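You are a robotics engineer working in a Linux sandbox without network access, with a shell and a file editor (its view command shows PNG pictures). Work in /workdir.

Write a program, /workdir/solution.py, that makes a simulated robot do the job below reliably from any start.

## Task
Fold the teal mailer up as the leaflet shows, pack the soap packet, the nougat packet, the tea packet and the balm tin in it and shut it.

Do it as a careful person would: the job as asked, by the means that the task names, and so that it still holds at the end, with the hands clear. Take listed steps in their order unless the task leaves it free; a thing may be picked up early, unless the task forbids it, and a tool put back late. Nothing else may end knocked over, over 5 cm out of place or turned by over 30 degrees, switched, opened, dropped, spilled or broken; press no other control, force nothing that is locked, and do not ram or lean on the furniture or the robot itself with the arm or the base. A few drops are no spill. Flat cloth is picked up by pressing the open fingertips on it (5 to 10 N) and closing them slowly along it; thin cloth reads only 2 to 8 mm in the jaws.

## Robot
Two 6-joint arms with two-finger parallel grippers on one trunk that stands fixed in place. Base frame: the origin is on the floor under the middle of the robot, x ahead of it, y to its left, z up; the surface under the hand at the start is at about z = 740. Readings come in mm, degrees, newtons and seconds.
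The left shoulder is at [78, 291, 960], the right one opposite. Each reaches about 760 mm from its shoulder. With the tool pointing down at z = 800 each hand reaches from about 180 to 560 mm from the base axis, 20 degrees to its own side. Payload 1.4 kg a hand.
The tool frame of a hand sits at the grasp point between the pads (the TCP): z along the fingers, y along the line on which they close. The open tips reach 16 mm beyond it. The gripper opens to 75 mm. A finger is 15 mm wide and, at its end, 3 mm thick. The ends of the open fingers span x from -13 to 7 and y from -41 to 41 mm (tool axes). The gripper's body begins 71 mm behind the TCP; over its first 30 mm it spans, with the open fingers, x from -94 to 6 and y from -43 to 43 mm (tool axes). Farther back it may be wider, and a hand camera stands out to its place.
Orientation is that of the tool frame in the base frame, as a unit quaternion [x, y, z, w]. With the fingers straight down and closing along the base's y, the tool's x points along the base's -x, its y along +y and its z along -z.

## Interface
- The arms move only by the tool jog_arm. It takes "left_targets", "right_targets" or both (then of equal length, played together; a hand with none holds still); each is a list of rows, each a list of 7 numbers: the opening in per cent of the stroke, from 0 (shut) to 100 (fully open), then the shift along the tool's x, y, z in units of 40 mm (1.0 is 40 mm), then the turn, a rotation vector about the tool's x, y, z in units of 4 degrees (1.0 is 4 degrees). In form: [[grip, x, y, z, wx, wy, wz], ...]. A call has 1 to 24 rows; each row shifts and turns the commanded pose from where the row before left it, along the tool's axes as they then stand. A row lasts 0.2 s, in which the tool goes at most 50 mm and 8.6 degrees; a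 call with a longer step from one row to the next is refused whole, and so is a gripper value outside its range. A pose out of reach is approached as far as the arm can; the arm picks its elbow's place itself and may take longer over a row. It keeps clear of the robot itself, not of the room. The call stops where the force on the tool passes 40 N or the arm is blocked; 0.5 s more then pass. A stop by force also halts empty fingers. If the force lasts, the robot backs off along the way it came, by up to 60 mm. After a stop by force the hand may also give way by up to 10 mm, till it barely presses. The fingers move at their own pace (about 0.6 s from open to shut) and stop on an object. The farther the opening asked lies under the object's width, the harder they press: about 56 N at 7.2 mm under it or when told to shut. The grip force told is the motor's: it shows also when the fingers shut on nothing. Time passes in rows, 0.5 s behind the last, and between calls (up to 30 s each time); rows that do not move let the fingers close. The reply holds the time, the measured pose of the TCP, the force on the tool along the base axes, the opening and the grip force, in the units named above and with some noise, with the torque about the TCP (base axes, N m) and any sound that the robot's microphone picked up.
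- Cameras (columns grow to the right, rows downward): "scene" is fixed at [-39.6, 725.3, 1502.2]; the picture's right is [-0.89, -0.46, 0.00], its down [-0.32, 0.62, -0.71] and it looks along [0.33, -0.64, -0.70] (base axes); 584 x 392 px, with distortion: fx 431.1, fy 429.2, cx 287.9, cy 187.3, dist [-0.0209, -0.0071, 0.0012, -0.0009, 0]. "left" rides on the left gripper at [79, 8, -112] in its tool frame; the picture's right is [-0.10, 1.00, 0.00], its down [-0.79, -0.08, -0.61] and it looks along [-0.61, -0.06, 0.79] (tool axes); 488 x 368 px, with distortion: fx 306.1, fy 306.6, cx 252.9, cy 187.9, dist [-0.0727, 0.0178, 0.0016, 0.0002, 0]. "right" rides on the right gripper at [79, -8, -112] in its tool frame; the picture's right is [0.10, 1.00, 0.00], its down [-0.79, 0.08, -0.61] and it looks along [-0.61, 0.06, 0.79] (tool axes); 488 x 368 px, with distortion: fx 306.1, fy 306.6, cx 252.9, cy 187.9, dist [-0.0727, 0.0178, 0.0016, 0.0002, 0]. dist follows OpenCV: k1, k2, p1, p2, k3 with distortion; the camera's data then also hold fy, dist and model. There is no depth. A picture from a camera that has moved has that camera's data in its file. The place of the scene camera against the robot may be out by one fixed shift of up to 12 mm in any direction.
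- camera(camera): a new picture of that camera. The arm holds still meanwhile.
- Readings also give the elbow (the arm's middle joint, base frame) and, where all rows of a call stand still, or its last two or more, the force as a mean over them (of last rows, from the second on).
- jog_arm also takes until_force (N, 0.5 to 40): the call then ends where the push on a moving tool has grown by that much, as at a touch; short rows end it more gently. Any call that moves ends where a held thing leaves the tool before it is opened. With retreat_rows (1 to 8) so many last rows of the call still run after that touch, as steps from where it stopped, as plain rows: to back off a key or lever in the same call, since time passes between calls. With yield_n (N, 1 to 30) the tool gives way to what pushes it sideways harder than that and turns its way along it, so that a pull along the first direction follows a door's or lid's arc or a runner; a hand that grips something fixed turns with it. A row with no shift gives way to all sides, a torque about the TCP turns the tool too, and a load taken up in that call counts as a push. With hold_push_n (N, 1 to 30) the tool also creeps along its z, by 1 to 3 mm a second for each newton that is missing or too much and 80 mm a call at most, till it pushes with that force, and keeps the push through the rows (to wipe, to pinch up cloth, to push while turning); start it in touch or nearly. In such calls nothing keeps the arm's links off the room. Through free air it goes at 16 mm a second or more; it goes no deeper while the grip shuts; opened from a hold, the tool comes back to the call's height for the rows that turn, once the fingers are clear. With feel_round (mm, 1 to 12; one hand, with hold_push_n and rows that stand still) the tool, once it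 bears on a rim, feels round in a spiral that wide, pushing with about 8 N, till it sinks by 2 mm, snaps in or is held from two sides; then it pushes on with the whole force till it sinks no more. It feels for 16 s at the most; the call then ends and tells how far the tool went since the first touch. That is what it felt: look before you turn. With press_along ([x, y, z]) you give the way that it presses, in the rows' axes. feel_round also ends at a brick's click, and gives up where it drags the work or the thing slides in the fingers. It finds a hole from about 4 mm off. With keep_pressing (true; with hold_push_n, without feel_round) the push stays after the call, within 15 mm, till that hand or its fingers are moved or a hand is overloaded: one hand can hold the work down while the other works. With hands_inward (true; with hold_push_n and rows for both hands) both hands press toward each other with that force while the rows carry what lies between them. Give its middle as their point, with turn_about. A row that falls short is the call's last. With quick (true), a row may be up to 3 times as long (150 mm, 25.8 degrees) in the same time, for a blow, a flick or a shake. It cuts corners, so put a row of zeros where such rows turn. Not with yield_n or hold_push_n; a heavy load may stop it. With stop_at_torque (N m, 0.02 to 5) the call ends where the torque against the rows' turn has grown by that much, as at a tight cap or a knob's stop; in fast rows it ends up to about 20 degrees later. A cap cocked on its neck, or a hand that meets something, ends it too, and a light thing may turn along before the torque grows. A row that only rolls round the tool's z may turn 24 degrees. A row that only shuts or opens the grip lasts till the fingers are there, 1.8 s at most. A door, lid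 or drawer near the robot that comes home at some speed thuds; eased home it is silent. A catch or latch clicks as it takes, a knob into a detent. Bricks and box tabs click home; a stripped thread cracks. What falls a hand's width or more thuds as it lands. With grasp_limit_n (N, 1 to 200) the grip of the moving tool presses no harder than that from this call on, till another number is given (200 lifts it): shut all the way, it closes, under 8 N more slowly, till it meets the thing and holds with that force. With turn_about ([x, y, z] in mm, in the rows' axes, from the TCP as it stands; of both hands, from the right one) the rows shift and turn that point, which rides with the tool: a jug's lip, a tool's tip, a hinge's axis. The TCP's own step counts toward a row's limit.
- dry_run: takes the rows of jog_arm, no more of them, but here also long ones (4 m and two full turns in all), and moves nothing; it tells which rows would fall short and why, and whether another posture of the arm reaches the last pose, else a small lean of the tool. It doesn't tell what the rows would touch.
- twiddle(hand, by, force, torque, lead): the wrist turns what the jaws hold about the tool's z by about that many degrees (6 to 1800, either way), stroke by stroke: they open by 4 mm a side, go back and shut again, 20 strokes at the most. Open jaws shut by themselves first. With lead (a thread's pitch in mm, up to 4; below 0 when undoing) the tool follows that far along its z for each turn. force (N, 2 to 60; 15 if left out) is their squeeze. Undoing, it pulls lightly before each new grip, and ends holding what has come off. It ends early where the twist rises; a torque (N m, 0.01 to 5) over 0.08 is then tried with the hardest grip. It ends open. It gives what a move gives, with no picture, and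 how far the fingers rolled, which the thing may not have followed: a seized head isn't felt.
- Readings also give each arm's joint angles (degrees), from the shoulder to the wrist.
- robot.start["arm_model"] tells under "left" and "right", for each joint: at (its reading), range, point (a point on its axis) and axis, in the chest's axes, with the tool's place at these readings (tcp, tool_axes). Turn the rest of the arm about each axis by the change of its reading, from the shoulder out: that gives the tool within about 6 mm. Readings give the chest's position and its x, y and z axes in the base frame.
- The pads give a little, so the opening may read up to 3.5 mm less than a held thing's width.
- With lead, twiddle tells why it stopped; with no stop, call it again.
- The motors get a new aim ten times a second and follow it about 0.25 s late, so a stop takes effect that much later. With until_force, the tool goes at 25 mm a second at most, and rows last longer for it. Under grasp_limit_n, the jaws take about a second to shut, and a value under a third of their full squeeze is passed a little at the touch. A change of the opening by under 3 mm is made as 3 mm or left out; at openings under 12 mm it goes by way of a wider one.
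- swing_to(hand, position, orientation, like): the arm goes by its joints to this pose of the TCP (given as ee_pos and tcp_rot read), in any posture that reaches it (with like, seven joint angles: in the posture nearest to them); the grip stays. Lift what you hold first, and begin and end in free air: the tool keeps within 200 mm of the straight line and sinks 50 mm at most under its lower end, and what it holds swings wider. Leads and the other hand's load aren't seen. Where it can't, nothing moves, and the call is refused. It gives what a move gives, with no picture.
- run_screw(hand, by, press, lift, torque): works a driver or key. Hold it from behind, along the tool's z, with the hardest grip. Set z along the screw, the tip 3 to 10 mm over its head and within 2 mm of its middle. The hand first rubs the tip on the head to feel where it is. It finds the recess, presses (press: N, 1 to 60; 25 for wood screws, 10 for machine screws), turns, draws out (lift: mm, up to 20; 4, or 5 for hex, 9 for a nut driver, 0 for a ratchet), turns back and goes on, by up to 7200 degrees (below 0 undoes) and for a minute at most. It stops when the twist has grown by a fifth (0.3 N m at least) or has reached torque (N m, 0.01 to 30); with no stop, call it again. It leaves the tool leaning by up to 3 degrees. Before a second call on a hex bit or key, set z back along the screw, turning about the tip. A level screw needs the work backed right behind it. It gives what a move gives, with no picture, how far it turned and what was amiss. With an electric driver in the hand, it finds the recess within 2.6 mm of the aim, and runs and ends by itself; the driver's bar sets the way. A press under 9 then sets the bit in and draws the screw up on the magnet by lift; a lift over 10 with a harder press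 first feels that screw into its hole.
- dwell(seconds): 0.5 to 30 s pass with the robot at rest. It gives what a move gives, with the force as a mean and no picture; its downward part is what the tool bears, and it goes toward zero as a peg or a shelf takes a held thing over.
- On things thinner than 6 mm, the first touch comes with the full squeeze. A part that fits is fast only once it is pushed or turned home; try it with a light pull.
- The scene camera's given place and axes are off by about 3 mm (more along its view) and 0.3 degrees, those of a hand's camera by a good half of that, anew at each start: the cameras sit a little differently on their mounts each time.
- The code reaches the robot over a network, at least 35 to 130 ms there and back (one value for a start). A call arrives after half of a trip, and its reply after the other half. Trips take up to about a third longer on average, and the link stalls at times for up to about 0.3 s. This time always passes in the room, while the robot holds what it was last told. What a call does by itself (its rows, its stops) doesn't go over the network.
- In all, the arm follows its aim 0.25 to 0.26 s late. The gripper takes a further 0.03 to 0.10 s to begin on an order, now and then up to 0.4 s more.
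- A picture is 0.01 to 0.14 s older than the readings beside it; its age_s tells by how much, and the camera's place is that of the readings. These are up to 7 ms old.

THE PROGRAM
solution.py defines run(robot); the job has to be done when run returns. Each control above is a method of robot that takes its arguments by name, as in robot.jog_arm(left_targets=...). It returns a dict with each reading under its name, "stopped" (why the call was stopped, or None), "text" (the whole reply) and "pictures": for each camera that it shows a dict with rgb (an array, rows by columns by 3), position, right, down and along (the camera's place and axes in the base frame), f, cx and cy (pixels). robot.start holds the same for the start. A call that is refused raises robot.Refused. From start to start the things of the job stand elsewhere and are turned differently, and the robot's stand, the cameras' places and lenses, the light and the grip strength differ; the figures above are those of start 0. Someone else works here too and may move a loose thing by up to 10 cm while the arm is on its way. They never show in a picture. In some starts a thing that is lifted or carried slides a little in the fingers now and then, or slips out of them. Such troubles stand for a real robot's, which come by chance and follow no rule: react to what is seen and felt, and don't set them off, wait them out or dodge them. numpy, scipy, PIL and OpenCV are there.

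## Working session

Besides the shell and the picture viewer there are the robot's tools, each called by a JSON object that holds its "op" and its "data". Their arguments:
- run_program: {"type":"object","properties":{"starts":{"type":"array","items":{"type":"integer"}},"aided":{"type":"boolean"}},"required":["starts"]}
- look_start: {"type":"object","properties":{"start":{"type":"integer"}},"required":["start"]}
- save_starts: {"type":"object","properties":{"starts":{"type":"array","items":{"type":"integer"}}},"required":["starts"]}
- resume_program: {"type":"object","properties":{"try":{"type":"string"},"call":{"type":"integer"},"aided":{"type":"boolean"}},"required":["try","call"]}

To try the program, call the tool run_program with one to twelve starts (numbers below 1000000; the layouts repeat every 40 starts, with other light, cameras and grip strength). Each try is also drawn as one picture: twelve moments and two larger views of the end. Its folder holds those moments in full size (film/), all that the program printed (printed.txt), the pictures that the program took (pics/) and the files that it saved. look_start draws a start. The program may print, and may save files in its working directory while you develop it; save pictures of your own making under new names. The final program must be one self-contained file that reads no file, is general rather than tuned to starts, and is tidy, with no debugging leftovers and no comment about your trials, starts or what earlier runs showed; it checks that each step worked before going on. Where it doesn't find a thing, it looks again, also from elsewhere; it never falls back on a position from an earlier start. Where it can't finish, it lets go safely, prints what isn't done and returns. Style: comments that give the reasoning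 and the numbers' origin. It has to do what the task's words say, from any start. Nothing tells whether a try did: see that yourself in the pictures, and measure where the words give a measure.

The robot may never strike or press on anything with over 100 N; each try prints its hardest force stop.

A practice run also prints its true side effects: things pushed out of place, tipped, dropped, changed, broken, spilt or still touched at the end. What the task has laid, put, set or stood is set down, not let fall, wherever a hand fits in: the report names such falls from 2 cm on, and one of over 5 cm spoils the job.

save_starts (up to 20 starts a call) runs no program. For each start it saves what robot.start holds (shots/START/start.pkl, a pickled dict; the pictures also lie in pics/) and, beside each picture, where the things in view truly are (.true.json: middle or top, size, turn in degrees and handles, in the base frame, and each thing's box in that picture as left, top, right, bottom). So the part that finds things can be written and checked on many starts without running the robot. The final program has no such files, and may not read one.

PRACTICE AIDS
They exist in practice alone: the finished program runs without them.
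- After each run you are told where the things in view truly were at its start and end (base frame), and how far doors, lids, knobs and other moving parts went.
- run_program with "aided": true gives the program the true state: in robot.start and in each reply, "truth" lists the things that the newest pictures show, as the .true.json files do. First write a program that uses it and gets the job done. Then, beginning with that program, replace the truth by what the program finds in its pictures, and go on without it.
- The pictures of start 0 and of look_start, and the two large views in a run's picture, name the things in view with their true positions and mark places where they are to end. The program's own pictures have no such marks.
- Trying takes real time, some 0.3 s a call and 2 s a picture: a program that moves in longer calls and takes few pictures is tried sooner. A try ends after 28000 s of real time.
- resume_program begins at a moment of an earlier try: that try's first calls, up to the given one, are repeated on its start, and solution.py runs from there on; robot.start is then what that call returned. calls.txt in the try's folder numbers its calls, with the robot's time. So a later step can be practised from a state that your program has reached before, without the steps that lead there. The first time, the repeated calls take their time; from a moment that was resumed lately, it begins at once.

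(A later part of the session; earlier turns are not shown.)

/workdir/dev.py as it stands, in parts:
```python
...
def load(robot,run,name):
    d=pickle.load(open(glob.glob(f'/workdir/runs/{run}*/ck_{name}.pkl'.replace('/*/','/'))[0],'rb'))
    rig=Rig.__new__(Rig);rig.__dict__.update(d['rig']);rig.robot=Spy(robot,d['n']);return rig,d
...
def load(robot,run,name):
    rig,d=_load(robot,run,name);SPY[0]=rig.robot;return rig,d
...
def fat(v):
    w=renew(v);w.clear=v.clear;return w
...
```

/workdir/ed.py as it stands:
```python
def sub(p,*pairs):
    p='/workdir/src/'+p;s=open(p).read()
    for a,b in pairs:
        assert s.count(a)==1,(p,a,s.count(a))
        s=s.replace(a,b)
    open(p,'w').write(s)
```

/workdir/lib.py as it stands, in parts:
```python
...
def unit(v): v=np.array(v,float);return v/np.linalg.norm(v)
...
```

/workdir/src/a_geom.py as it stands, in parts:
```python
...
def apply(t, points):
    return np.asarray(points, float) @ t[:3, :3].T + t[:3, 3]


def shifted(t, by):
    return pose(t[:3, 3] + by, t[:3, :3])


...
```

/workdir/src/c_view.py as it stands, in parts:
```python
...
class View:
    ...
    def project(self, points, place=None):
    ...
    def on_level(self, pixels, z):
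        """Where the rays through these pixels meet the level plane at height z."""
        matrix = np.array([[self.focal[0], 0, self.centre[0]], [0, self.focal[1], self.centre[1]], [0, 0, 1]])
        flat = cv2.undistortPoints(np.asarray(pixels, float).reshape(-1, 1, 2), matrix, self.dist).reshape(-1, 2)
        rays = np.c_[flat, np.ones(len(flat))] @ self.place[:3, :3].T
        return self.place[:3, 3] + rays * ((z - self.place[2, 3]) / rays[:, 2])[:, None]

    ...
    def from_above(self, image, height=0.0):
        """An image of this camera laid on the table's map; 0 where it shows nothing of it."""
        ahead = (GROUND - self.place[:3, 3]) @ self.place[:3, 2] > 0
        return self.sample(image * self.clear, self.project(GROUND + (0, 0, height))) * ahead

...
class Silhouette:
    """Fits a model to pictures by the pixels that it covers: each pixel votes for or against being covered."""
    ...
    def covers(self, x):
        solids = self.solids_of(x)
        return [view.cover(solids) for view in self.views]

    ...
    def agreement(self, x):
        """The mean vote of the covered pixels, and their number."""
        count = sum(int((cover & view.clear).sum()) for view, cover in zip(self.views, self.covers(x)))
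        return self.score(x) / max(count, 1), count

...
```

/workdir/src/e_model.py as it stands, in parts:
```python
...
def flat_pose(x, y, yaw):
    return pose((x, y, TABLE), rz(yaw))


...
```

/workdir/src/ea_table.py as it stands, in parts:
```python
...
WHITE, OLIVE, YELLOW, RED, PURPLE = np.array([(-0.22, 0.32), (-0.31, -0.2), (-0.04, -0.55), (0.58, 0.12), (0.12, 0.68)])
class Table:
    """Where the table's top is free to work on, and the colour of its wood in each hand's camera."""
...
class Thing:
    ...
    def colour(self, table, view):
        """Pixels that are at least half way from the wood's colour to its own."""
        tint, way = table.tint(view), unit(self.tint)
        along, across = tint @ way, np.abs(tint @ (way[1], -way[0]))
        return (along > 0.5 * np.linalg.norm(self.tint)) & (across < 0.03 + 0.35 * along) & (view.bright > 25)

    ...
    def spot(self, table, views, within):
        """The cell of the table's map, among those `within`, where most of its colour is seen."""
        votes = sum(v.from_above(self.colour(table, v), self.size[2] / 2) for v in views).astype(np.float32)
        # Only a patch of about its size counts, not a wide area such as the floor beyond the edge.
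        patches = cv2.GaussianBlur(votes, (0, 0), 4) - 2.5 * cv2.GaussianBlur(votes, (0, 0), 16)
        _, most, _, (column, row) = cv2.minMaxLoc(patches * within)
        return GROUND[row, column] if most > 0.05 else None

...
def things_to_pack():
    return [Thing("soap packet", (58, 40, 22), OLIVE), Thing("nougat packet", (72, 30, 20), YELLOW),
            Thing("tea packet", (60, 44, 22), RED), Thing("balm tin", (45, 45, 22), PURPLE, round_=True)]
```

```bash
cd /workdir && cat src/ea_table.py src/i_things.py
```

```text
# ------------------------------------------------- the table and the things

def cell_of(points):
    index = np.round((np.asarray(points, float)[..., :2] - GROUND[0, 0, :2]) / CELL).astype(int)
    return tuple(np.moveaxis(np.clip(index, 0, np.array(GROUND.shape[:2]) - 1), -1, 0))


def largest_part(mask):
    count, labels, stats, _ = cv2.connectedComponentsWithStats(mask.astype(np.uint8))
    return labels == 1 + np.argmax(stats[1:, cv2.CC_STAT_AREA]) if count > 1 else np.zeros(mask.shape, bool)


def convex(mask):
    filled = np.zeros(mask.shape, np.uint8)
    if mask.any():
        cv2.fillConvexPoly(filled, cv2.convexHull(cv2.findNonZero(mask.astype(np.uint8))), 1)
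    return filled > 0


def best_rectangle(votes, middle):
    """The rectangle of the map round `middle` that gathers the most votes."""
    def mask(x):
        corners = np.array([(-x[0], -x[2]), (x[1], -x[2]), (x[1], x[3]), (-x[0], x[3])]) @ rz(x[4])[:2, :2].T + middle[:2]
        cells = np.round((corners - GROUND[0, 0, :2]) / CELL).astype(np.int32)
        return cv2.fillConvexPoly(np.zeros(votes.shape, np.uint8), cells[:, ::-1].copy(), 1) > 0

    x = np.array([80.0, 80, 400, 400, 0])
    for _ in range(4):
        for i, values in enumerate([np.arange(40, 500, 4)] * 2 + [np.arange(300, 900, 6)] * 2 + [np.arange(-12, 12, 0.5)]):
            x[i] = max(values, key=lambda v: votes[mask(np.r_[x[:i], v, x[i + 1:]])].sum())
    return mask(x)


# Tints, measured in the hands' pictures: of the leaflet's paper and of the four things.
WHITE, OLIVE, YELLOW, RED, PURPLE = np.array([(-0.22, 0.32), (-0.31, -0.2), (-0.04, -0.55), (0.58, 0.12), (0.12, 0.68)])


class Table:
    """Where the table's top is free to work on, and the colour of its wood in each hand's camera."""

    def __init__(self, views, middle):
        beside = (np.linalg.norm(GROUND - middle, axis=-1) < 380) & (GROUND[..., 0] > middle[0] - 80)
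        self.chroma = {hand: np.median(np.concatenate(
            [v.sample(v.chroma, v.project(GROUND))[beside & (v.from_above(v.warm) > 0.99)]
             for v in views if v.name == hand]), 0) for hand in HANDS}
        seen = sum(v.from_above(np.ones(v.clear.shape)) for v in views)

        def mostly(test, share):
            return sum(v.from_above(test(v)) for v in views) > np.maximum(0.5, share * seen)

        wood = mostly(lambda v: (np.linalg.norm(self.tint(v), axis=-1) < 0.12) & (v.bright > 40), 0.4)
        paper = mostly(lambda v: (np.linalg.norm(self.tint(v) - WHITE, axis=-1) < 0.15) & (v.bright > 130), 0.3)
        unknown = mostly(lambda v: v.teal, 0) | (seen < 0.5)
        self.top = best_rectangle(np.where(wood, 1.0, np.where(unknown, -0.05, -0.6)), middle)
        paper &= self.top & ~wood & (GROUND[..., 0] > middle[0]) & (np.abs(GROUND[..., 1] - middle[1]) < 450)
        paper = cv2.morphologyEx(paper.astype(np.uint8), cv2.MORPH_OPEN, np.ones((2, 2)))
        self.leaflet = convex(largest_part(cv2.dilate(paper, np.ones((9, 9)))) & (paper > 0))
        self.to_edge = CELL * cv2.distanceTransform(np.pad(self.top, 1).astype(np.uint8), cv2.DIST_L2, 5)[1:-1, 1:-1]
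        self.to_leaflet = CELL * cv2.distanceTransform((~self.leaflet).astype(np.uint8), cv2.DIST_L2, 5)
        # The robot's shadow may hide the near edge, so things are sought a little beyond the top.
        self.about = (cv2.dilate(self.top.astype(np.uint8), np.ones((21, 5))) > 0) & ~self.leaflet
        self.near = GROUND[..., 0][self.top].min()
        self.far = GROUND[..., 0][self.leaflet].min(initial=GROUND[..., 0][self.top].max())

    def tint(self, view):
        """Colours as they differ from the wood's, which takes out a camera's cast."""
        tint = view.chroma - self.chroma[view.name]
        # Overexposed yellow has its red clipped and would pass for olive, which is never so bright.
        tint[(view.bright > 235) & (tint @ unit(OLIVE + YELLOW) > 0.15)] = YELLOW
        return tint


class Thing:
    """One of the things to pack: an upright prism of one colour with print on it."""

    failed_grips = 0

    def __init__(self, name, size, tint, round_=False):
        self.name, self.size, self.tint, self.round = name, size, tint, round_
        half = np.array(size[:2]) / 2
        angles = np.arange(0, 360, 22.5)
        outline = half * (np.c_[cosd(angles), sind(angles)] if round_ else [(1, 1), (-1, 1), (-1, -1), (1, -1)])
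        self.corners = np.array([(x, y, z) for x, y in outline for z in (0, size[2])])
        self.place = None

    def turned_like(self, other):
        """Of the poses that look alike, the one nearest to another."""
        off = wrap(yaw_of(other) - yaw_of(self.place))
        return self.place @ pose(rot=rz(off if self.round else 180 * round(off / 180)))

    def distance(self, points):
        """How far points lie outside it, seen from above."""
        local = np.abs(apply(inv(self.place), points)[..., :2]) - np.array(self.size[:2]) / 2
        return np.linalg.norm(np.maximum(local, 0), axis=-1)

    def colour(self, table, view):
        """Pixels that are at least half way from the wood's colour to its own."""
        tint, way = table.tint(view), unit(self.tint)
        along, across = tint @ way, np.abs(tint @ (way[1], -way[0]))
        return (along > 0.5 * np.linalg.norm(self.tint)) & (across < 0.03 + 0.35 * along) & (view.bright > 25)

    def silhouette(self, table, view, near):
        """The hull of its colour about a place; print and glare inside it don't matter."""
        ring = [near + 62 * np.array([cosd(a), sind(a), 0]) + UP * z for a in range(0, 360, 30) for z in (0, 25)]
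        own = self.colour(table, view) & (view.cover([np.array(ring)]) & view.clear > 0)
        own = cv2.morphologyEx(own.astype(np.uint8), cv2.MORPH_OPEN, np.ones((2, 2)), anchor=(0, 0))
        own = np.roll(own, (1, 1), (0, 1))
        return convex(largest_part(cv2.dilate(own, np.ones((15, 15)))) & (own > 0))

    def spot(self, table, views, within):
        """The cell of the table's map, among those `within`, where most of its colour is seen."""
        votes = sum(v.from_above(self.colour(table, v), self.size[2] / 2) for v in views).astype(np.float32)
        # Only a patch of about its size counts, not a wide area such as the floor beyond the edge.
        patches = cv2.GaussianBlur(votes, (0, 0), 4) - 2.5 * cv2.GaussianBlur(votes, (0, 0), 16)
        _, most, _, (column, row) = cv2.minMaxLoc(patches * within)
        return GROUND[row, column] if most > 0.05 else None

    def fit(self, table, views, guess, floor=0.0):
        """Its pose near a guess, or None if the pictures don't show it there."""
        def solids_of(x):
            return [apply(shifted(flat_pose(*x), UP * floor), self.corners)]

        votes = [self.silhouette(table, v, guess) * 2.0 - 1 for v in views]
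        fit = Silhouette(views, votes, solids_of)
        steps = (1, 1, 0 if self.round else 1.5)
        starts = [fit.climb((*guess[:2], yaw), steps, (8, 4)) for yaw in ((0,) if self.round else (0, 45, 90, 135))]
        x, _ = fit.climb(max(starts, key=lambda s: s[1])[0], steps, (2, 1, 0.4))
        agreement, pixels = fit.agreement(x)
        self.quality = agreement, pixels
        return flat_pose(*x) if agreement > 0.5 and pixels > 250 else None


def things_to_pack():
    return [Thing("soap packet", (58, 40, 22), OLIVE), Thing("nougat packet", (72, 30, 20), YELLOW),
            Thing("tea packet", (60, 44, 22), RED), Thing("balm tin", (45, 45, 22), PURPLE, round_=True)]
# ------------------------------------------------------- handling the things

# Poses from which each hand sees the middle of the table and its own side.
SURVEY = [(340, 300, 1040, -120, 12), (400, 300, 1000, -40, 25), (340, 420, 1040, 80, 12), (340, 300, 1000, 120, 12)]
# Where each thing goes (box frame, long side along x): x, y when lowered, y when let go, the thing's
# tilt, and the hand's heading and pitch. Either tilt or pitch keeps the wrist's motor, which sticks
# out by 90 mm, off the standing lid. The front row leaves 17 mm for the tuck.
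SLOTS = {"nougat packet": (36, 27, 35, 28, 0, 18), "soap packet": (-36, 22, 30, 0, 90, 46),
         "balm tin": (-40, -17, -15, 0, 90, 28), "tea packet": (36, -12, -10, 0, 90, 28)}
ASIDE = 440.0       # the hands sweep the table to 370 mm on either side of the mailer
SQUEEZE = 7.0       # newtons: ten times what the light packets need, and too little to dent them


def grasp_pose(heading, pitch, roll=0.0, opening=0.0):
    """The tool's pose in a thing's frame, with the pads' ends at its middle and no tip on the table."""
    rot = rz(heading) @ rx(roll) @ hand_down(0, pitch, 0)
    return pose(UP * (13 + opening / 2 * abs(sind(roll))) - rot @ (0, 0, TIP - 7), rot)


def approach(target):
    """The poses on the way to a grasp. From the first, back along the fingers, the camera sees the whole thing."""
    return [shifted(target @ pose((0, 0, -50)), UP * 35), shifted(target, UP * 40), target]


class Packer(Closer):
    """Finds the things, clears them off the work place and packs them."""

    def __init__(self, rig):
        super().__init__(rig)
        self.things = things_to_pack()
        self.table = None
        self.source = None      # the hand that last picked a thing up, and its pose then

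    def look_round(self):
        """Pictures of the whole table from above, the middle and both sides."""
        rig, views = self.rig, []
        sides = {h: rig.arms[h].side for h in HANDS}
        for x, y, z, heading, lean in SURVEY:
            rig.travel({h: pose((x, y * s, z), hand_down(heading * s, lean)) for h, s in sides.items()},
                       {h: STROKE for h in HANDS})
            views += [rig.look(h) for h in HANDS]
        self.park(*HANDS)
        return views

    def spot_things(self, views, things):
        for thing in things:
            spot = thing.spot(self.table, views, self.table.about)
            thing.place = None if spot is None else pose(spot)
            note('spot', thing.name, None if spot is None else spot[:2])

    def is_free(self, hand, poses):
        """Whether the hand can take these poses, clear of the leaflet and with its camera ahead of the plate."""
        return (all(self.table.to_leaflet[cell_of(apply(p, HULL))].min() > 12 for p in poses)
                and all(apply(p, CAMERA)[0] > PLATE[0] + 30 for p in poses)
                and self.rig.ease(hand, poses) > 3)

    @staticmethod
    def hand_for(thing):
        return LEFT if thing.place[1, 3] > 0 else RIGHT

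    def refind(self, thing, hand):
        """Update a thing's pose from the hand's present view of where it was last seen."""
        view = self.rig.look(hand)
        ALL.append((thing.name, view))
        near = np.linalg.norm(GROUND - thing.place[:3, 3], axis=-1) < 150
        spot = thing.spot(self.table, [view], near & self.table.about)
        place = None if spot is None else thing.fit(self.table, [view], spot)
        if place is not None:
            thing.place = place
        note('  see', thing.name, *miss(self, thing, place))
        return place is not None

    def sight(self, thing):
        """Take a close look at a thing, after a new search of the table if it isn't where it was."""
        rig = self.rig
        for attempt in range(3):
            if attempt or thing.place is None:
                self.spot_things(self.look_round(), [thing])
            if thing.place is None:
                continue
            hand, target = self.hand_for(thing), thing.place[:3, 3]
            out = bearing(target - rig.arms[hand].points[0])
            # Along this line in the tool's frame a thing shows midway between the fingers and the picture's edge.
            poses = (pose(target, hand_down(out + aside, lean, out)) @ pose((0.31 * back, 0, -140 - back))
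                     for back, lean, aside in product((0, 60, 120), (0, 20, 40, -20, -35), (0, 60, -60, 100, -100)))
            above = next((p for p in poses if self.is_free(hand, [p])), None)
            if above is not None:
                rig.travel({hand: above}, {hand: STROKE})
                if self.refind(thing, hand):
                    return
        raise Trouble(f"the {thing.name} isn't to be seen")

    def can_grasp(self, hand, place, grasp):
        """Whether a grasp can be had, even if a closer look shows the thing 8 mm farther off."""
        poses, out = approach(place @ grasp), level(bearing(place[:3, 3] - self.rig.arms[hand].points[0]))
        return self.is_free(hand, poses) and self.rig.ease(hand, [shifted(p, 8 * out) for p in poses]) > 1

    def pick(self, thing, hand, grasp, width, opening):
        """Look once more from right above, since things may be moved, then grip and lift."""
        rig = self.rig
        thing.failed_grips += 1
        for _ in range(3):
            before = thing.place
            rig.travel({hand: approach(before @ grasp)[0]}, {hand: STROKE})
            if not self.refind(thing, hand):
                raise Trouble(f"the {thing.name} has gone")
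            thing.place = thing.turned_like(before)
            distance, angle = apart(before, thing.place)
            if distance < 15 and angle < 15:
                break
        target = thing.place @ grasp
        rig.move(hand, shifted(target, UP * 40), shifted(target, UP * 26), pace=20, opening=opening)
        rig.settle(hand, shifted(target, UP * 26), most=15)
        rig.move(hand, shifted(rig.aim[hand], UP * -26), pace=8)
        rig.settle(hand, target, most=10)
        rig.play({hand: [rig.aim[hand]] * 8}, {hand: 0}, grasp_limit_n=SQUEEZE)
        held = inv(thing.place) @ rig.where(hand)
        note('  grip', width, rig.gap(hand), rig.reading[hand + '_grasp_force'], (held[:3, 3] - grasp[:3, 3]))
        if not -6 < rig.gap(hand) - width < 14:
            raise Trouble(f"the jaws missed the {thing.name}")
        rig.carrying, self.source = True, (hand, rig.aim[hand])
        self.lift(hand, shifted(rig.aim[hand], UP * 40), width=width)
        thing.failed_grips = 0
        # Across the jaws the thing has been drawn to their middle.
        return held @ pose((0, (inv(held) @ (0, 0, 13, 1))[1], 0))

    def lift(self, hand, *waypoints, width, pace=15.0):
        if not self.rig.move(hand, *waypoints, pace=pace) or self.rig.gap(hand) < width - 6:
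            raise Trouble("a thing slipped from the jaws")

    def release(self, hand, opening):
        rig = self.rig
        rig.carrying = False
        back, above, here = approach(rig.aim[hand])
        rig.play({hand: [here] * 4}, {hand: min(opening, STROKE)})
        rig.move(hand, above, pace=10)
        rig.move(hand, back, pace=25, grasp_limit_n=200)

    def packing_grasp(self, thing, hand, place):
        """The grasp that its slot calls for, and the thing's pose for which it is in reach, if any."""
        heading, pitch = SLOTS[thing.name][4:]
        grasp = grasp_pose(heading or 90 - 90 * self.rig.arms[hand].side, pitch)
        out = bearing(place[:3, 3] - self.rig.arms[hand].points[0])
        places = [place @ pose(rot=rz(a)) for a in range(0, 360, 20 if thing.round else 180)]
        places.sort(key=lambda p: abs(wrap(yaw_of(p @ grasp) + 180 - out)))
        return grasp, next((p for p in places if self.can_grasp(hand, p, grasp)), None)

    def depot(self, thing, hand):
        """A free place beside the work, where the thing lies ready for its packing grasp."""
        side, (heading, pitch) = self.rig.arms[hand].side, SLOTS[thing.name][4:]
        others = [t.place[:3, 3] for t in self.things if t is not thing and t.place is not None]
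        spots = np.array([(x, y * side, TABLE) for x in range(240, 600, 15) for y in range(380, 560, 15)])
        spots = spots[self.table.to_edge[cell_of(spots)] > 55]
        spots = [s for s in spots if all(np.linalg.norm(s - o) > 105 for o in others)]
        for spot in sorted(spots, key=lambda s: abs(s[0] - 380) + 4 * abs(abs(s[1]) - 470) + 400 * (abs(s[1]) < ASIDE)):
            out = bearing(spot - self.rig.arms[hand].points[0])
            place = pose(spot, rz(out - heading))
            if all(self.can_grasp(hand, place, grasp_pose(heading + off, pitch)) for off in (-20, 20)):
                return place
        raise Trouble(f"there is no room for the {thing.name}")

    def clearing_grasps(self, thing, hand, depot):
        """The ways to grip a thing and lay it on its depot, the plainest first."""
        others = [t for t in self.things if t is not thing and t.place is not None]
        # Out at the rim of the reach the hand has to lean, or to come in askew and let the jaws turn the thing.
        headings = range(0, 360, 30) if thing.round else range(0, 360, 90 if thing.size[0] < 62 else 180)
        twists = [(0, roll) for roll in (0, 10, -10)] + [(skew, 0) for skew in (15, -15, 30, -30) if not thing.round]
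        options = product(headings, (15, 30, 42, 0, -20, 50), twists)
        for heading, pitch, (skew, roll) in sorted(options, key=lambda o: (
                12 * (o[0] % 180 == 90 and not thing.round) + 0.3 * abs(o[1] - 15) + abs(o[2][0]) + 2 * abs(o[2][1]))):
            width = thing.size[0 if heading % 180 else 1]
            spanned = (width + 15 * abs(sind(skew))) / cosd(skew)
            opening = min(STROKE, spanned + 30)
            grasp = grasp_pose(heading + skew, pitch, roll, opening)
            tips = apply(thing.place @ grasp, [(0, s * (opening / 2 + 5), TIP) for s in (-1, 1)])
            if (spanned > STROKE - 10 or any(t.distance(tips).min() < 8 for t in others)
                    or not self.can_grasp(hand, thing.place, grasp)):
                continue
            goals = [depot @ pose(rot=rz(a - skew)) for a in range(0, 360, 30 if thing.round else 180)]
            goals.sort(key=lambda g: abs(wrap(yaw_of(g @ grasp) - yaw_of(thing.place @ grasp))))
            goal = next((g for g in goals if self.can_grasp(hand, g, grasp)), None)
            if goal is not None and self.rig.allows(hand, approach(thing.place @ grasp) + [thing.place @ grasp]):
                note('aside', thing.name, heading, skew, pitch, roll, 'to', depot[:2, 3])
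                yield grasp, width, opening, goal

    def slide_paths(self, thing, hand):
        """Paths for a fingertip on a thing's top, toward the ring round the shoulder that is easiest to reach."""
        start, shoulder = thing.place[:3, 3] + UP * thing.size[2], self.rig.arms[hand].points[0]
        out = bearing(start - shoulder)
        wish = out + 180 if np.linalg.norm((start - shoulder)[:2]) > 430 else 0
        for veer, lean, aside in product((0, 25, -25, 50, -50), (0, 15, 30, 42, -15, -30), (0, 35, -35, 70, -70, 105, -105)):
            rot, way = hand_down(out + aside, lean, out), level(wish + veer)
            points = [start + way * d for d in range(0, 82, 8)]
            poses = [pose(p - rot @ (0, 0, TIP), rot) for p in points]
            checked = [shifted(poses[0], UP * 60), poses[0], poses[-1], shifted(poses[-1], UP * 60)]
            if (all(t is thing or t.place is None or t.distance(np.array(points)).min() > 30 for t in self.things)
                    and self.rig.ease(hand, checked) > 6 and self.is_free(hand, checked[2:])
                    and self.rig.allows(hand, checked)):
                note('slide', thing.name, wish + veer, lean, aside)
                yield poses, way

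    def slide_clear(self, thing, hand):
        """Draw a thing that the jaws can't get round to a better place, with a light touch on its top."""
        rig = self.rig
        poses, way = next(self.slide_paths(thing, hand), (None, None))
        if poses is None:
            raise Trouble(f"the {thing.name} is out of reach")
        rig.travel({hand: shifted(poses[0], UP * 60)}, {hand: 0})
        rig.move(hand, shifted(poses[0], UP * 10), pace=20)
        rig.settle(hand, shifted(poses[0], UP * 10), most=12)
        poses = [shifted(p, rig.aim[hand][:3, 3] - poses[0][:3, 3] - UP * 12) for p in poses]
        rig.play({hand: rig.steps(rig.aim[hand], poses[:1], 3) + poses + poses[-1:]},
                 pushes={hand: [0 * UP] * 4 + [-4 * UP, 1.5 * way - 4 * UP]})
        note('  slid', rig.where(hand)[:3, 3] - poses[-1][:3, 3], rig.force(hand))
        thing.place = shifted(thing.place, way * 75)
        self.rise(hand, 60)

    def set_aside(self, thing):
        """Lay a thing on a depot; after two grips that failed, or if none can be had, slide it instead."""
        rig, hand = self.rig, self.hand_for(thing)
        depot = self.depot(thing, hand)
        if thing.round:
            thing.place = pose(thing.place[:3, 3])
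        choice = next(self.clearing_grasps(thing, hand, depot), None) if thing.failed_grips < 2 else None
        if choice is None:
            thing.failed_grips = 0
            return self.slide_clear(thing, hand)
        grasp, width, opening, goal = choice
        held = self.pick(thing, hand, grasp, width, opening)
        rig.travel({hand: shifted(goal @ held, UP * 40)})
        thing.place = depot
        self.lift(hand, shifted(goal @ held, UP * 12), goal @ held, width=width, pace=8)
        rig.settle(hand, goal @ held, most=10)
        self.release(hand, width + 25)

    def is_aside(self, thing):
        return (abs(thing.place[1, 3]) > ASIDE - 15
                and self.packing_grasp(thing, self.hand_for(thing), thing.place)[1] is not None)

    def clear_table(self):
        views = self.look_round()
        self.table = Table(views, apply(self.box, (0, 55, 0)))
        keep('survey', dict(V=[slim(v) for v in views], B=self.box))
        self.spot_things(views, self.things)
        for thing in sorted(self.things, key=lambda t: 0 if t.place is None else -abs(t.place[1, 3])):
            def cleared():
                self.sight(thing)
                return self.is_aside(thing)

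            self.persist(f"the {thing.name} is still in the way", lambda: self.set_aside(thing), cleared, tries=8)
            self.park(self.hand_for(thing))

    def persist(self, complaint, step, done, look=lambda: None, tries=5):
        """Repeat a step until a check shows that it has worked."""
        for _ in range(tries):
            try:
                if done():
                    return
                step()
            except Trouble as trouble:
                note('TROUBLE', trouble)
                self.withdraw()
            look()
        if not done():
            raise Trouble(complaint)

    def put_back(self, hand, source):
        """Set a thing that is still in the jaws down where it was picked up."""
        rig = self.rig
        if rig.gap(hand) > 20 and rig.reading[hand + "_grasp_force"] > 2:
            if apart(rig.aim[hand], self.box)[0] < 170:
                rig.move(hand, shifted(rig.aim[hand], UP * (source[2, 3] + 85 - rig.aim[hand][2, 3])), pace=15)
            rig.travel({hand: shifted(source, UP * 40)})
            rig.move(hand, source, pace=8)

    def withdraw(self):
        """Let go and get both hands up and out of the way."""
        rig = self.rig
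        if rig.carrying:
            with suppress(Trouble):
                self.put_back(*self.source)
        rig.carrying = False
        for hand in HANDS:
            if rig.reading[hand + "_grasp_force"] > 2:
                rig.play({hand: [rig.aim[hand]] * 4}, {hand: min(rig.gap(hand) + 20, STROKE)}, grasp_limit_n=200)
            for by in (UP * 90, rig.aim[hand][:3, 2] * -90, (40, 0, 80)):
                with suppress(Trouble):
                    if rig.aim[hand][2, 3] > 900 or rig.move(hand, shifted(rig.aim[hand], by), pace=20):
                        break
        for hand in HANDS * 2:
            with suppress(Trouble):
                self.park(hand)

    def pack(self, thing):
        rig = self.rig
        self.sight(thing)
        hand = self.hand_for(thing)
        grasp, place = self.packing_grasp(thing, hand, thing.place)
        if place is None or thing.failed_grips >= 2:
            return self.set_aside(thing)
        thing.place = place
        x, lowered, last, tilt, heading, _ = SLOTS[thing.name]
        width = thing.size[0 if heading else 1]
        self.stow(other(hand))
        held = self.pick(thing, hand, grasp, width, min(STROKE, width + 30))

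        def over(y, z, aside=0):
            return self.box @ pose((x - aside * rig.arms[hand].side, y, CARD + z + width / 2 * sind(tilt)), rx(tilt)) @ held

        # It stays low, where a slip does no harm, until it has to rise over the wall; up there
        # the hand keeps to the front, away from the lid.
        beside, front = 165 + x * rig.arms[hand].side, lowered - 22
        rig.travel({hand: over(front - 15, 40, beside + 15)})
        thing.place = self.box @ pose((x, last, 0))
        self.lift(hand, over(front, 80, beside), over(front, 80), over(lowered, 66), over(lowered, 45), width=width, pace=20)
        rig.settle(hand, over(lowered, 45), most=12)
        self.lift(hand, shifted(rig.aim[hand], UP * -43), width=width, pace=8)
        rig.move(hand, shifted(rig.aim[hand], self.way(hand, (0, last - lowered, 0))), pace=4)
        rig.settle(hand, over(last, 0), most=8)
        note('  laid', (rig.where(hand)[:3, 3] - over(last, 0)[:3, 3]).round(1), rig.gap(hand))
        rig.carrying = False
        rig.play({hand: [rig.aim[hand]] * 4}, {hand: width + 7})
        rig.move(hand, shifted(rig.aim[hand], UP * 30), pace=8)
        rig.move(hand, over(lowered, 66), over(front - 10, 95), over(front - 30, 120, beside), pace=25, grasp_limit_n=200)

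    def look_inside(self):
        """Which things lie in the tray."""
        rig = self.rig
        self.stow(RIGHT)
        rig.travel({LEFT: gaze(apply(self.box, (-50, -50, 200)), apply(self.box, (0, 0, 25)))}, {LEFT: STROKE})
        view = rig.look(LEFT)
        ALL.append(('inside', view))
        floor = np.array([(x, y, 25) for x in (-88, 88) for y in (-52, 52)])
        inside = view.cover([apply(self.box, floor)]) & view.clear > 0
        counts = [int((t.colour(self.table, view) & inside).sum()) for t in self.things]
        note('inside', counts)
        # From here a square millimetre of a top fills 0.7 pixels; print covers up to 60 % of it.
        return {t.name for t, count in zip(self.things, counts) if count > 0.16 * t.size[0] * t.size[1]}
```

```bash
cd /workdir && grep -E "tea" runs/113_start52/log.txt | cut -c1-170 | head -14; grep -E "tea" runs/113_start57/log.txt | cut -c1-170 | head -10; cat t21.py | head -30; cat mont.py | head -20
```

```text
spot tea packet [ 444. -448.] | #61 
  see tea packet [ 432. -458.] err [-19.4 -12. ] 0 [  77 5265] | #64 
  see tea packet [ 430. -456.] err [-21. -10.] 2 [  78 5081] | #767 
  see tea packet None [  34 7608] | #771 
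TROUBLE the tea packet has gone | #771 
  see tea packet [ 431. -456.] err [-19.6 -10. ] -1 [  80 5001] | #794 
  see tea packet None [ -10 5694] | #798 
TROUBLE the tea packet has gone | #798 
  see tea packet [ 431. -456.] err [-20.4 -10. ] 0 [  77 4996] | #821 
slide tea packet 0 0 35 | #822 
  see tea packet [ 460. -460.] err [-11.4 -14. ] 5 [  74 5389] | #845 
  see tea packet None [  27 7888] | #849 
TROUBLE the tea packet has gone | #849 
  see tea packet [ 452. -457.] err [-19. -11.] 0 [  76 5352] | #872 
spot tea packet [ 220. -412.] | #61 
  see tea packet [ 201. -407.] err [-12.6 -12. ] -1 [  61 5204] | #65 
slide tea packet -25 0 0 | #66 
  see tea packet [ 254. -430.] err [-13.4  -9. ] 1 [  87 5435] | #74 
  see tea packet [ 254. -432.] err [-13.  -10.6] 0 [  85 4766] | #834 
  see tea packet None [  16 7162] | #838 
TROUBLE the tea packet has gone | #838 
  see tea packet [ 254. -433.] err [-13. -12.] -2 [  85 4846] | #861 
  see tea packet None [   5 7312] | #865 
TROUBLE the tea packet has gone | #865 
from dev import *
import PIL.Image as I
th={t.name:t for t in things_to_pack()};res={}
for f in sorted(glob.glob('runs/097_*/views.pkl')+glob.glob('runs/105_*/views.pkl')):
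    if f.split('/')[1] not in('105_start1','105_start19','105_start10','097_start14','105_start17'): continue
    d=pickle.load(open(f,'rb'));s=pickle.load(open(f.replace('views','survey'),'rb'));V=[fat(v) for v in s['V']]
    T=Table(V,apply(s['B'],(0,55,0)));print(f,T.near,T.far,[t.spot(T,V,T.about)[:2].tolist() for t in th.values()])
    q=[]
    for n,v in d['V'][:22]:
        if n not in('soap packet','nougat packet'): continue
        v=fat(v);c=v.on_level([(250,80)],751)[0];t=th[n]
        sp=t.spot(T,[v],(np.linalg.norm(GROUND-c,axis=-1)<150)&T.about)
        if sp is None: q.append(n[0]+'-');continue
        t.fit(T,[v],sp);q.append('%s%d'%(n[0],100*t.quality[0]))
    print('  ',*q)
import sys,glob,cv2,numpy as np
# mont.py run cols scale pattern...
run=glob.glob(f'/workdir/runs/{sys.argv[1]}*')[0];cols=int(sys.argv[2]);s=float(sys.argv[3])
fs=sorted(glob.glob(run+'/pics/*.png'))
sel=sys.argv[4:]
if len(sel)==1 and sel[0].startswith('-'): fs=fs[int(sel[0]):]
elif sel: fs=[f for p in sel for f in fs if f.split('/')[-1].startswith(p)]
ims=[]
for f in fs:
    im=cv2.resize(cv2.imread(f),(int(488*s),int(368*s)),interpolation=cv2.INTER_CUBIC if s>1 else cv2.INTER_AREA);cv2.putText(im,f.split('/')[-1][:-4],(4,14),0,.45,(0,0,255),1);ims.append(im)
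while len(ims)%cols: ims.append(ims[0]*0)
cv2.imwrite('/workdir/v/m.png',np.vstack([np.hstack(ims[i:i+cols]) for i in range(0,len(ims),cols)]))
```

```bash
cd /workdir && cat > t22.py <<'E'
from dev import *
import sys
th={t.name:t for t in things_to_pack()};ims=[]
for r in sys.argv[1:]:
    d=pickle.load(open(f'runs/{r}/views.pkl','rb'));s=pickle.load(open(f'runs/{r}/survey.pkl','rb'));V=[fat(v) for v in s['V']]
    T=Table(V,apply(s['B'],(0,55,0)));t=th['tea packet'];print(T.chroma)
    for n,v in [x for x in d['V'] if x[0]=='tea packet'][1:4:2]:
        v=fat(v);m=t.colour(T,v);im=v.rgb.astype(np.uint8).copy();im2=im.copy();im2[m]=(0,0,255)
        ims.append(np.hstack([im,im2]))
cv2.imwrite('v/m.png',cv2.resize(np.vstack(ims)[...,::-1],None,fx=.8,fy=.8,interpolation=cv2.INTER_AREA))
E
python t22.py 113_start52 113_start57; cat src/c_view.py
```

```text
{'left': array([ 0.3, -0.5], dtype=float32), 'right': array([ 0.3, -0.4], dtype=float32)}
{'left': array([ 0.2, -0.3], dtype=float32), 'right': array([ 0.2, -0.3], dtype=float32)}
# ----------------------------------------------------------------- pictures

# A map of the table: a cell every 4 mm, rows along the robot's x, columns along its y.
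CELL = 4.0
GROUND = np.stack(np.meshgrid(np.arange(0, 900, CELL), np.arange(-760, 760, CELL), [TABLE], indexing="ij"), -1)[:, :, 0]


class View:
    """A picture with its camera's model."""

    def __init__(self, data, name):
        self.name = name
        self.rgb = np.asarray(data["rgb"])
        axes = np.array([data["right"], data["down"], data["along"]], float).T
        self.place = pose(data["position"], Rotation.from_matrix(axes).as_matrix())
        self.focal = np.array([data["f"], data.get("fy", data["f"])], float)
        self.centre = np.array([data["cx"], data["cy"]], float)
        self.dist = np.array(data.get("dist", np.zeros(5)), float)
        r, g, b = cv2.split(cv2.GaussianBlur(self.rgb.astype(np.float32), (0, 0), 0.7))
        # Teal has much less red than green and blue, wood much more, and the grey robot
        # lies between; the 30 keeps the grain of dark pixels from counting as colour.
        self.cool = ((g + b) / 2 - r) / (r + g + b + 30)
        self.teal = self.cool > 0.07
        self.warm = (self.cool < -0.08) & (r > 70)
        # Log ratios of red and blue to green don't change with brightness, and a cast only shifts them.
        self.chroma, self.bright = np.log(np.dstack([r + 4, b + 4]) / (g + 4)[..., None]), np.maximum(r, g)
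        self.clear = np.ones(r.shape, np.uint8)

    def hide(self, tool, gap):
        """Mark what the camera's own gripper covers: two pyramids of fingers on the body."""
        sections = (((-8, 7), 3, TIP), ((-50, 7), 20, -25), ((-94, 8), 30, -62))
        parts = [[(x, side * (gap / 2 + y), z) for xs, thick, z in sections for x in xs for y in (0, thick)]
                 for side in (-1, 1)]
        parts.append([(x, y, z) for x in (-96, 8) for y in (-46, 46) for z in (-68, -90)])
        self.clear = cv2.erode(1 - self.cover([apply(tool, corners) for corners in parts]), np.ones((9, 9)))

    def project(self, points, place=None):
        place = self.place if place is None else place
        local = (np.asarray(points, float) - place[:3, 3]) @ place[:3, :3]
        depth = np.maximum(local[..., 2], 1e-3)
        x, y = local[..., 0] / depth, local[..., 1] / depth
        k1, k2, p1, p2, k3 = self.dist
        r2 = np.minimum(x * x + y * y, 1.5)     # beyond the picture the polynomial folds back
        radial = 1 + r2 * (k1 + r2 * (k2 + r2 * k3))
        flat = np.stack([x * radial + 2 * p1 * x * y + p2 * (r2 + 2 * x * x),
                         y * radial + p1 * (r2 + 2 * y * y) + 2 * p2 * x * y], -1)
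        return np.clip(flat * self.focal + self.centre, -1e4, 1e4)

    def on_level(self, pixels, z):
        """Where the rays through these pixels meet the level plane at height z."""
        matrix = np.array([[self.focal[0], 0, self.centre[0]], [0, self.focal[1], self.centre[1]], [0, 0, 1]])
        flat = cv2.undistortPoints(np.asarray(pixels, float).reshape(-1, 1, 2), matrix, self.dist).reshape(-1, 2)
        rays = np.c_[flat, np.ones(len(flat))] @ self.place[:3, :3].T
        return self.place[:3, 3] + rays * ((z - self.place[2, 3]) / rays[:, 2])[:, None]

    @staticmethod
    def sample(image, pixels):
        pixels = np.asarray(pixels, np.float32)
        grid = pixels.reshape(-1, pixels.shape[-2], 2)
        values = cv2.remap(image.astype(np.float32), grid[..., 0], grid[..., 1], cv2.INTER_LINEAR)
        return values.reshape(pixels.shape[:-1] + image.shape[2:])

    def from_above(self, image, height=0.0):
        """An image of this camera laid on the table's map; 0 where it shows nothing of it."""
        ahead = (GROUND - self.place[:3, 3]) @ self.place[:3, 2] > 0
        return self.sample(image * self.clear, self.project(GROUND + (0, 0, height))) * ahead

    def cover(self, solids):
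        """The mask of what these convex solids, each given by its corners, cover in the picture."""
        mask = np.zeros(self.clear.shape, np.uint8)
        pixels = np.round(self.project(np.vstack(solids)) * 8).astype(np.int32)
        for corners in np.split(pixels, np.cumsum([len(s) for s in solids[:-1]], dtype=int)):
            cv2.fillConvexPoly(mask, cv2.convexHull(corners), 1, shift=3)
        return mask


class Silhouette:
    """Fits a model to pictures by the pixels that it covers: each pixel votes for or against being covered."""

    def __init__(self, views, votes, solids_of):
        self.views, self.solids_of = views, solids_of
        self.votes = [(vote * view.clear).astype(np.float32) for view, vote in zip(views, votes)]

    def covers(self, x):
        solids = self.solids_of(x)
        return [view.cover(solids) for view in self.views]

    def score(self, x):
        return sum(cv2.sumElems(cv2.copyTo(vote, cover))[0] for vote, cover in zip(self.votes, self.covers(x)))

    def agreement(self, x):
        """The mean vote of the covered pixels, and their number."""
        count = sum(int((cover & view.clear).sum()) for view, cover in zip(self.views, self.covers(x)))
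        return self.score(x) / max(count, 1), count

    def climb(self, x, steps, scales, cost=lambda x: 0.0):
        """Step along each parameter for as long as that gains, with ever finer steps."""
        x = np.array(x, float)
        best = self.score(x) - cost(x)
        for scale in scales:
            for _ in range(8):
                before = best
                for step in np.diag(steps)[np.nonzero(steps)] * scale:
                    for way in (step, -step):
                        moved = False
                        while (value := self.score(x + way) - cost(x + way)) > best:
                            x, best, moved = x + way, value, True
                        if moved:
                            break
                if best == before:
                    break
        return x, best
```

View /workdir/v/m.png

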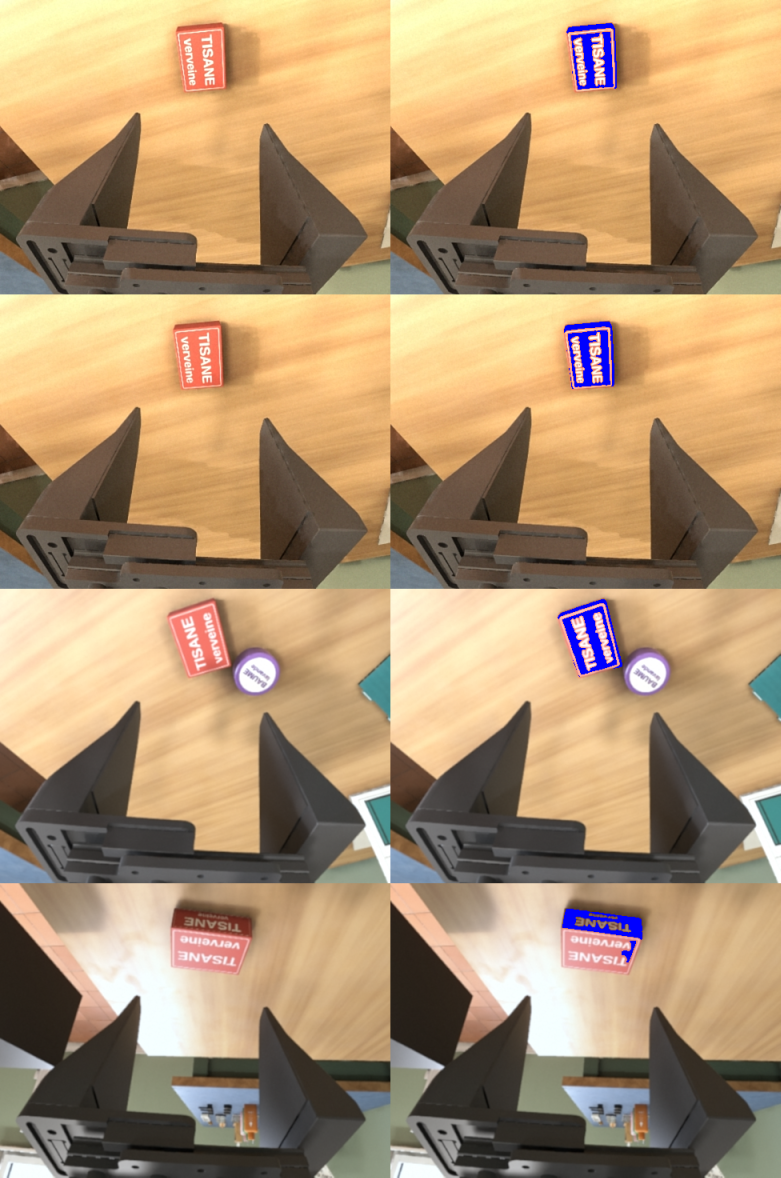

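```bash
cd /workdir && python - <<'E'
from ed import sub
sub('ea_table.py',
('''    def colour(self, table, view):
        """Pixels that are at least half way from the wood's colour to its own."""
        tint, way = table.tint(view), unit(self.tint)
        along, across = tint @ way, np.abs(tint @ (way[1], -way[0]))
        return (along > 0.5 * np.linalg.norm(self.tint)) & (across < 0.03 + 0.35 * along) & (view.bright > 25)

    def silhouette(self, table, view, near):
        """The hull of its colour about a place; print and glare inside it don't matter."""
''','''    def colour(self, table, view, glare=0.0):
        """Pixels that are at least half way from the wood's colour to its own,
        also where glare has turned both white by this share."""
        tint, way = table.tint(view), unit(self.tint)
        tints = np.array([tint, (tint - glare * WHITE) / (1 - glare)])
        along, across = tints @ way, np.abs(tints @ (way[1], -way[0]))
        return ((along > 0.5 * np.linalg.norm(self.tint)) & (across < 0.03 + 0.35 * along)).any(0) & (view.bright > 25)

    def silhouette(self, table, view, near, glare):
        """The hull of its colour about a place; print inside it doesn't matter."""
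'''),
("own = self.colour(table, view) & (view.cover","own = self.colour(table, view, glare) & (view.cover"),
("    def spot(self, table, views, within):","    def spot(self, table, views, within, glare=0.0):"),
("v.from_above(self.colour(table, v), self","v.from_above(self.colour(table, v, glare), self"),
('''    def fit(self, table, views, guess, floor=0.0):
        """Its pose near a guess, or None if the pictures don't show it there."""
        def solids_of(x):
            return [apply(shifted(flat_pose(*x), UP * floor), self.corners)]

        votes = [self.silhouette(table, v, guess) * 2.0 - 1 for v in views]
        fit = Silhouette(views, votes, solids_of)
''','''    def fit(self, table, view, within, glare):
        """By what share its outline and its colour in a picture overlap at best, and its pose for that."""
        guess = self.spot(table, [view], within, glare)
        if guess is None:
            return 0.0, None
        hull = self.silhouette(table, view, guess, glare) & (view.clear > 0)
        fit = Silhouette([view], [hull * 2.0 - 1], lambda x: [apply(flat_pose(*x), self.corners)])
'''),
('''        agreement, pixels = fit.agreement(x)
        self.quality = agreement, pixels
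        return flat_pose(*x) if agreement > 0.5 and pixels > 250 else None
''','''        cover = fit.covers(x)[0] & view.clear > 0
        return (cover & hull).sum() / max((cover | hull).sum(), 400), flat_pose(*x)
'''))
E
cat > t23.py <<'E'
from dev import *
from multiprocessing import Pool
def job(f):
    th={t.name:t for t in things_to_pack()};out=[]
    d=pickle.load(open(f,'rb'));s=pickle.load(open(f.replace('views','survey'),'rb'));V=[fat(v) for v in s['V']]
    T=Table(V,apply(s['B'],(0,55,0)))
    for i,(n,v) in enumerate(d['V'][:30]):
        if n not in th: continue
        v=fat(v);c=v.on_level([(250,80)],751)[0];t=th[n];w=(np.linalg.norm(GROUND-c,axis=-1)<150)&T.about
        r=[t.fit(T,v,w,g) for g in (0,.4,.6)]
        im=v.rgb.astype(np.uint8).copy()
        for (q,p),col in zip(r,((255,0,0),(0,200,0),(0,0,255))):
            if p is not None: cv2.polylines(im,[cv2.convexHull(v.project(apply(p,t.corners)).round().astype(np.int32))],True,col,1)
        out.append((f.split('/')[1],i,n,r,im[:200,130:370]))
    return out
fs=sorted(glob.glob('runs/097_*/views.pkl')+glob.glob('runs/105_*/views.pkl')+glob.glob('runs/113_*/views.pkl'))
with Pool(os.cpu_count()) as p: R=sum(p.map(job,fs),[])
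pickle.dump(R,open('v/glare.pkl','wb'))
E
nproc; time OMP_NUM_THREADS=1 python t23.py; python - <<'E'
import pickle,numpy as np,cv2
R=pickle.load(open('/workdir/v/glare.pkl','rb'))
for n in sorted({r[2] for r in R}):
    Q=np.array([[q for q,_ in r[3]] for r in R if r[2]==n]);print(n,len(Q),np.percentile(Q,[0,5,25,50],axis=0).T.round(2).tolist(),np.percentile(Q.max(1),[0,5,25,50]).round(2))
S=sorted(R,key=lambda r:r[3][0][0])[:24];ims=[]
for r in S:
    im=r[4].copy();cv2.putText(im,'%s %s'%(r[0].replace('start',''),' '.join('%d'%(100*q) for q,_ in r[3])),(2,192),0,.45,(0,0,0),1);ims.append(im)
cv2.imwrite('/workdir/v/m.png',np.vstack([np.hstack(ims[i:i+6]) for i in range(0,24,6)])[...,::-1])
E
```

```text
2
balm tin 138 [[0.9, 0.92, 0.95, 0.95], [0.77, 0.92, 0.95, 0.96], [0.77, 0.92, 0.95, 0.95]] [0.9  0.93 0.95 0.96]
nougat packet 140 [[0.92, 0.94, 0.95, 0.96], [0.68, 0.93, 0.94, 0.95], [0.53, 0.94, 0.95, 0.95]] [0.93 0.94 0.95 0.96]
soap packet 183 [[0.0, 0.89, 0.94, 0.96], [0.0, 0.9, 0.96, 0.97], [0.0, 0.83, 0.94, 0.96]] [0.   0.91 0.96 0.97]
tea packet 152 [[0.4, 0.67, 0.91, 0.94], [0.78, 0.93, 0.96, 0.97], [0.7, 0.93, 0.95, 0.96]] [0.9  0.94 0.97 0.97]
real	0m38.646s
user	1m8.798s
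sys	0m4.038s
```

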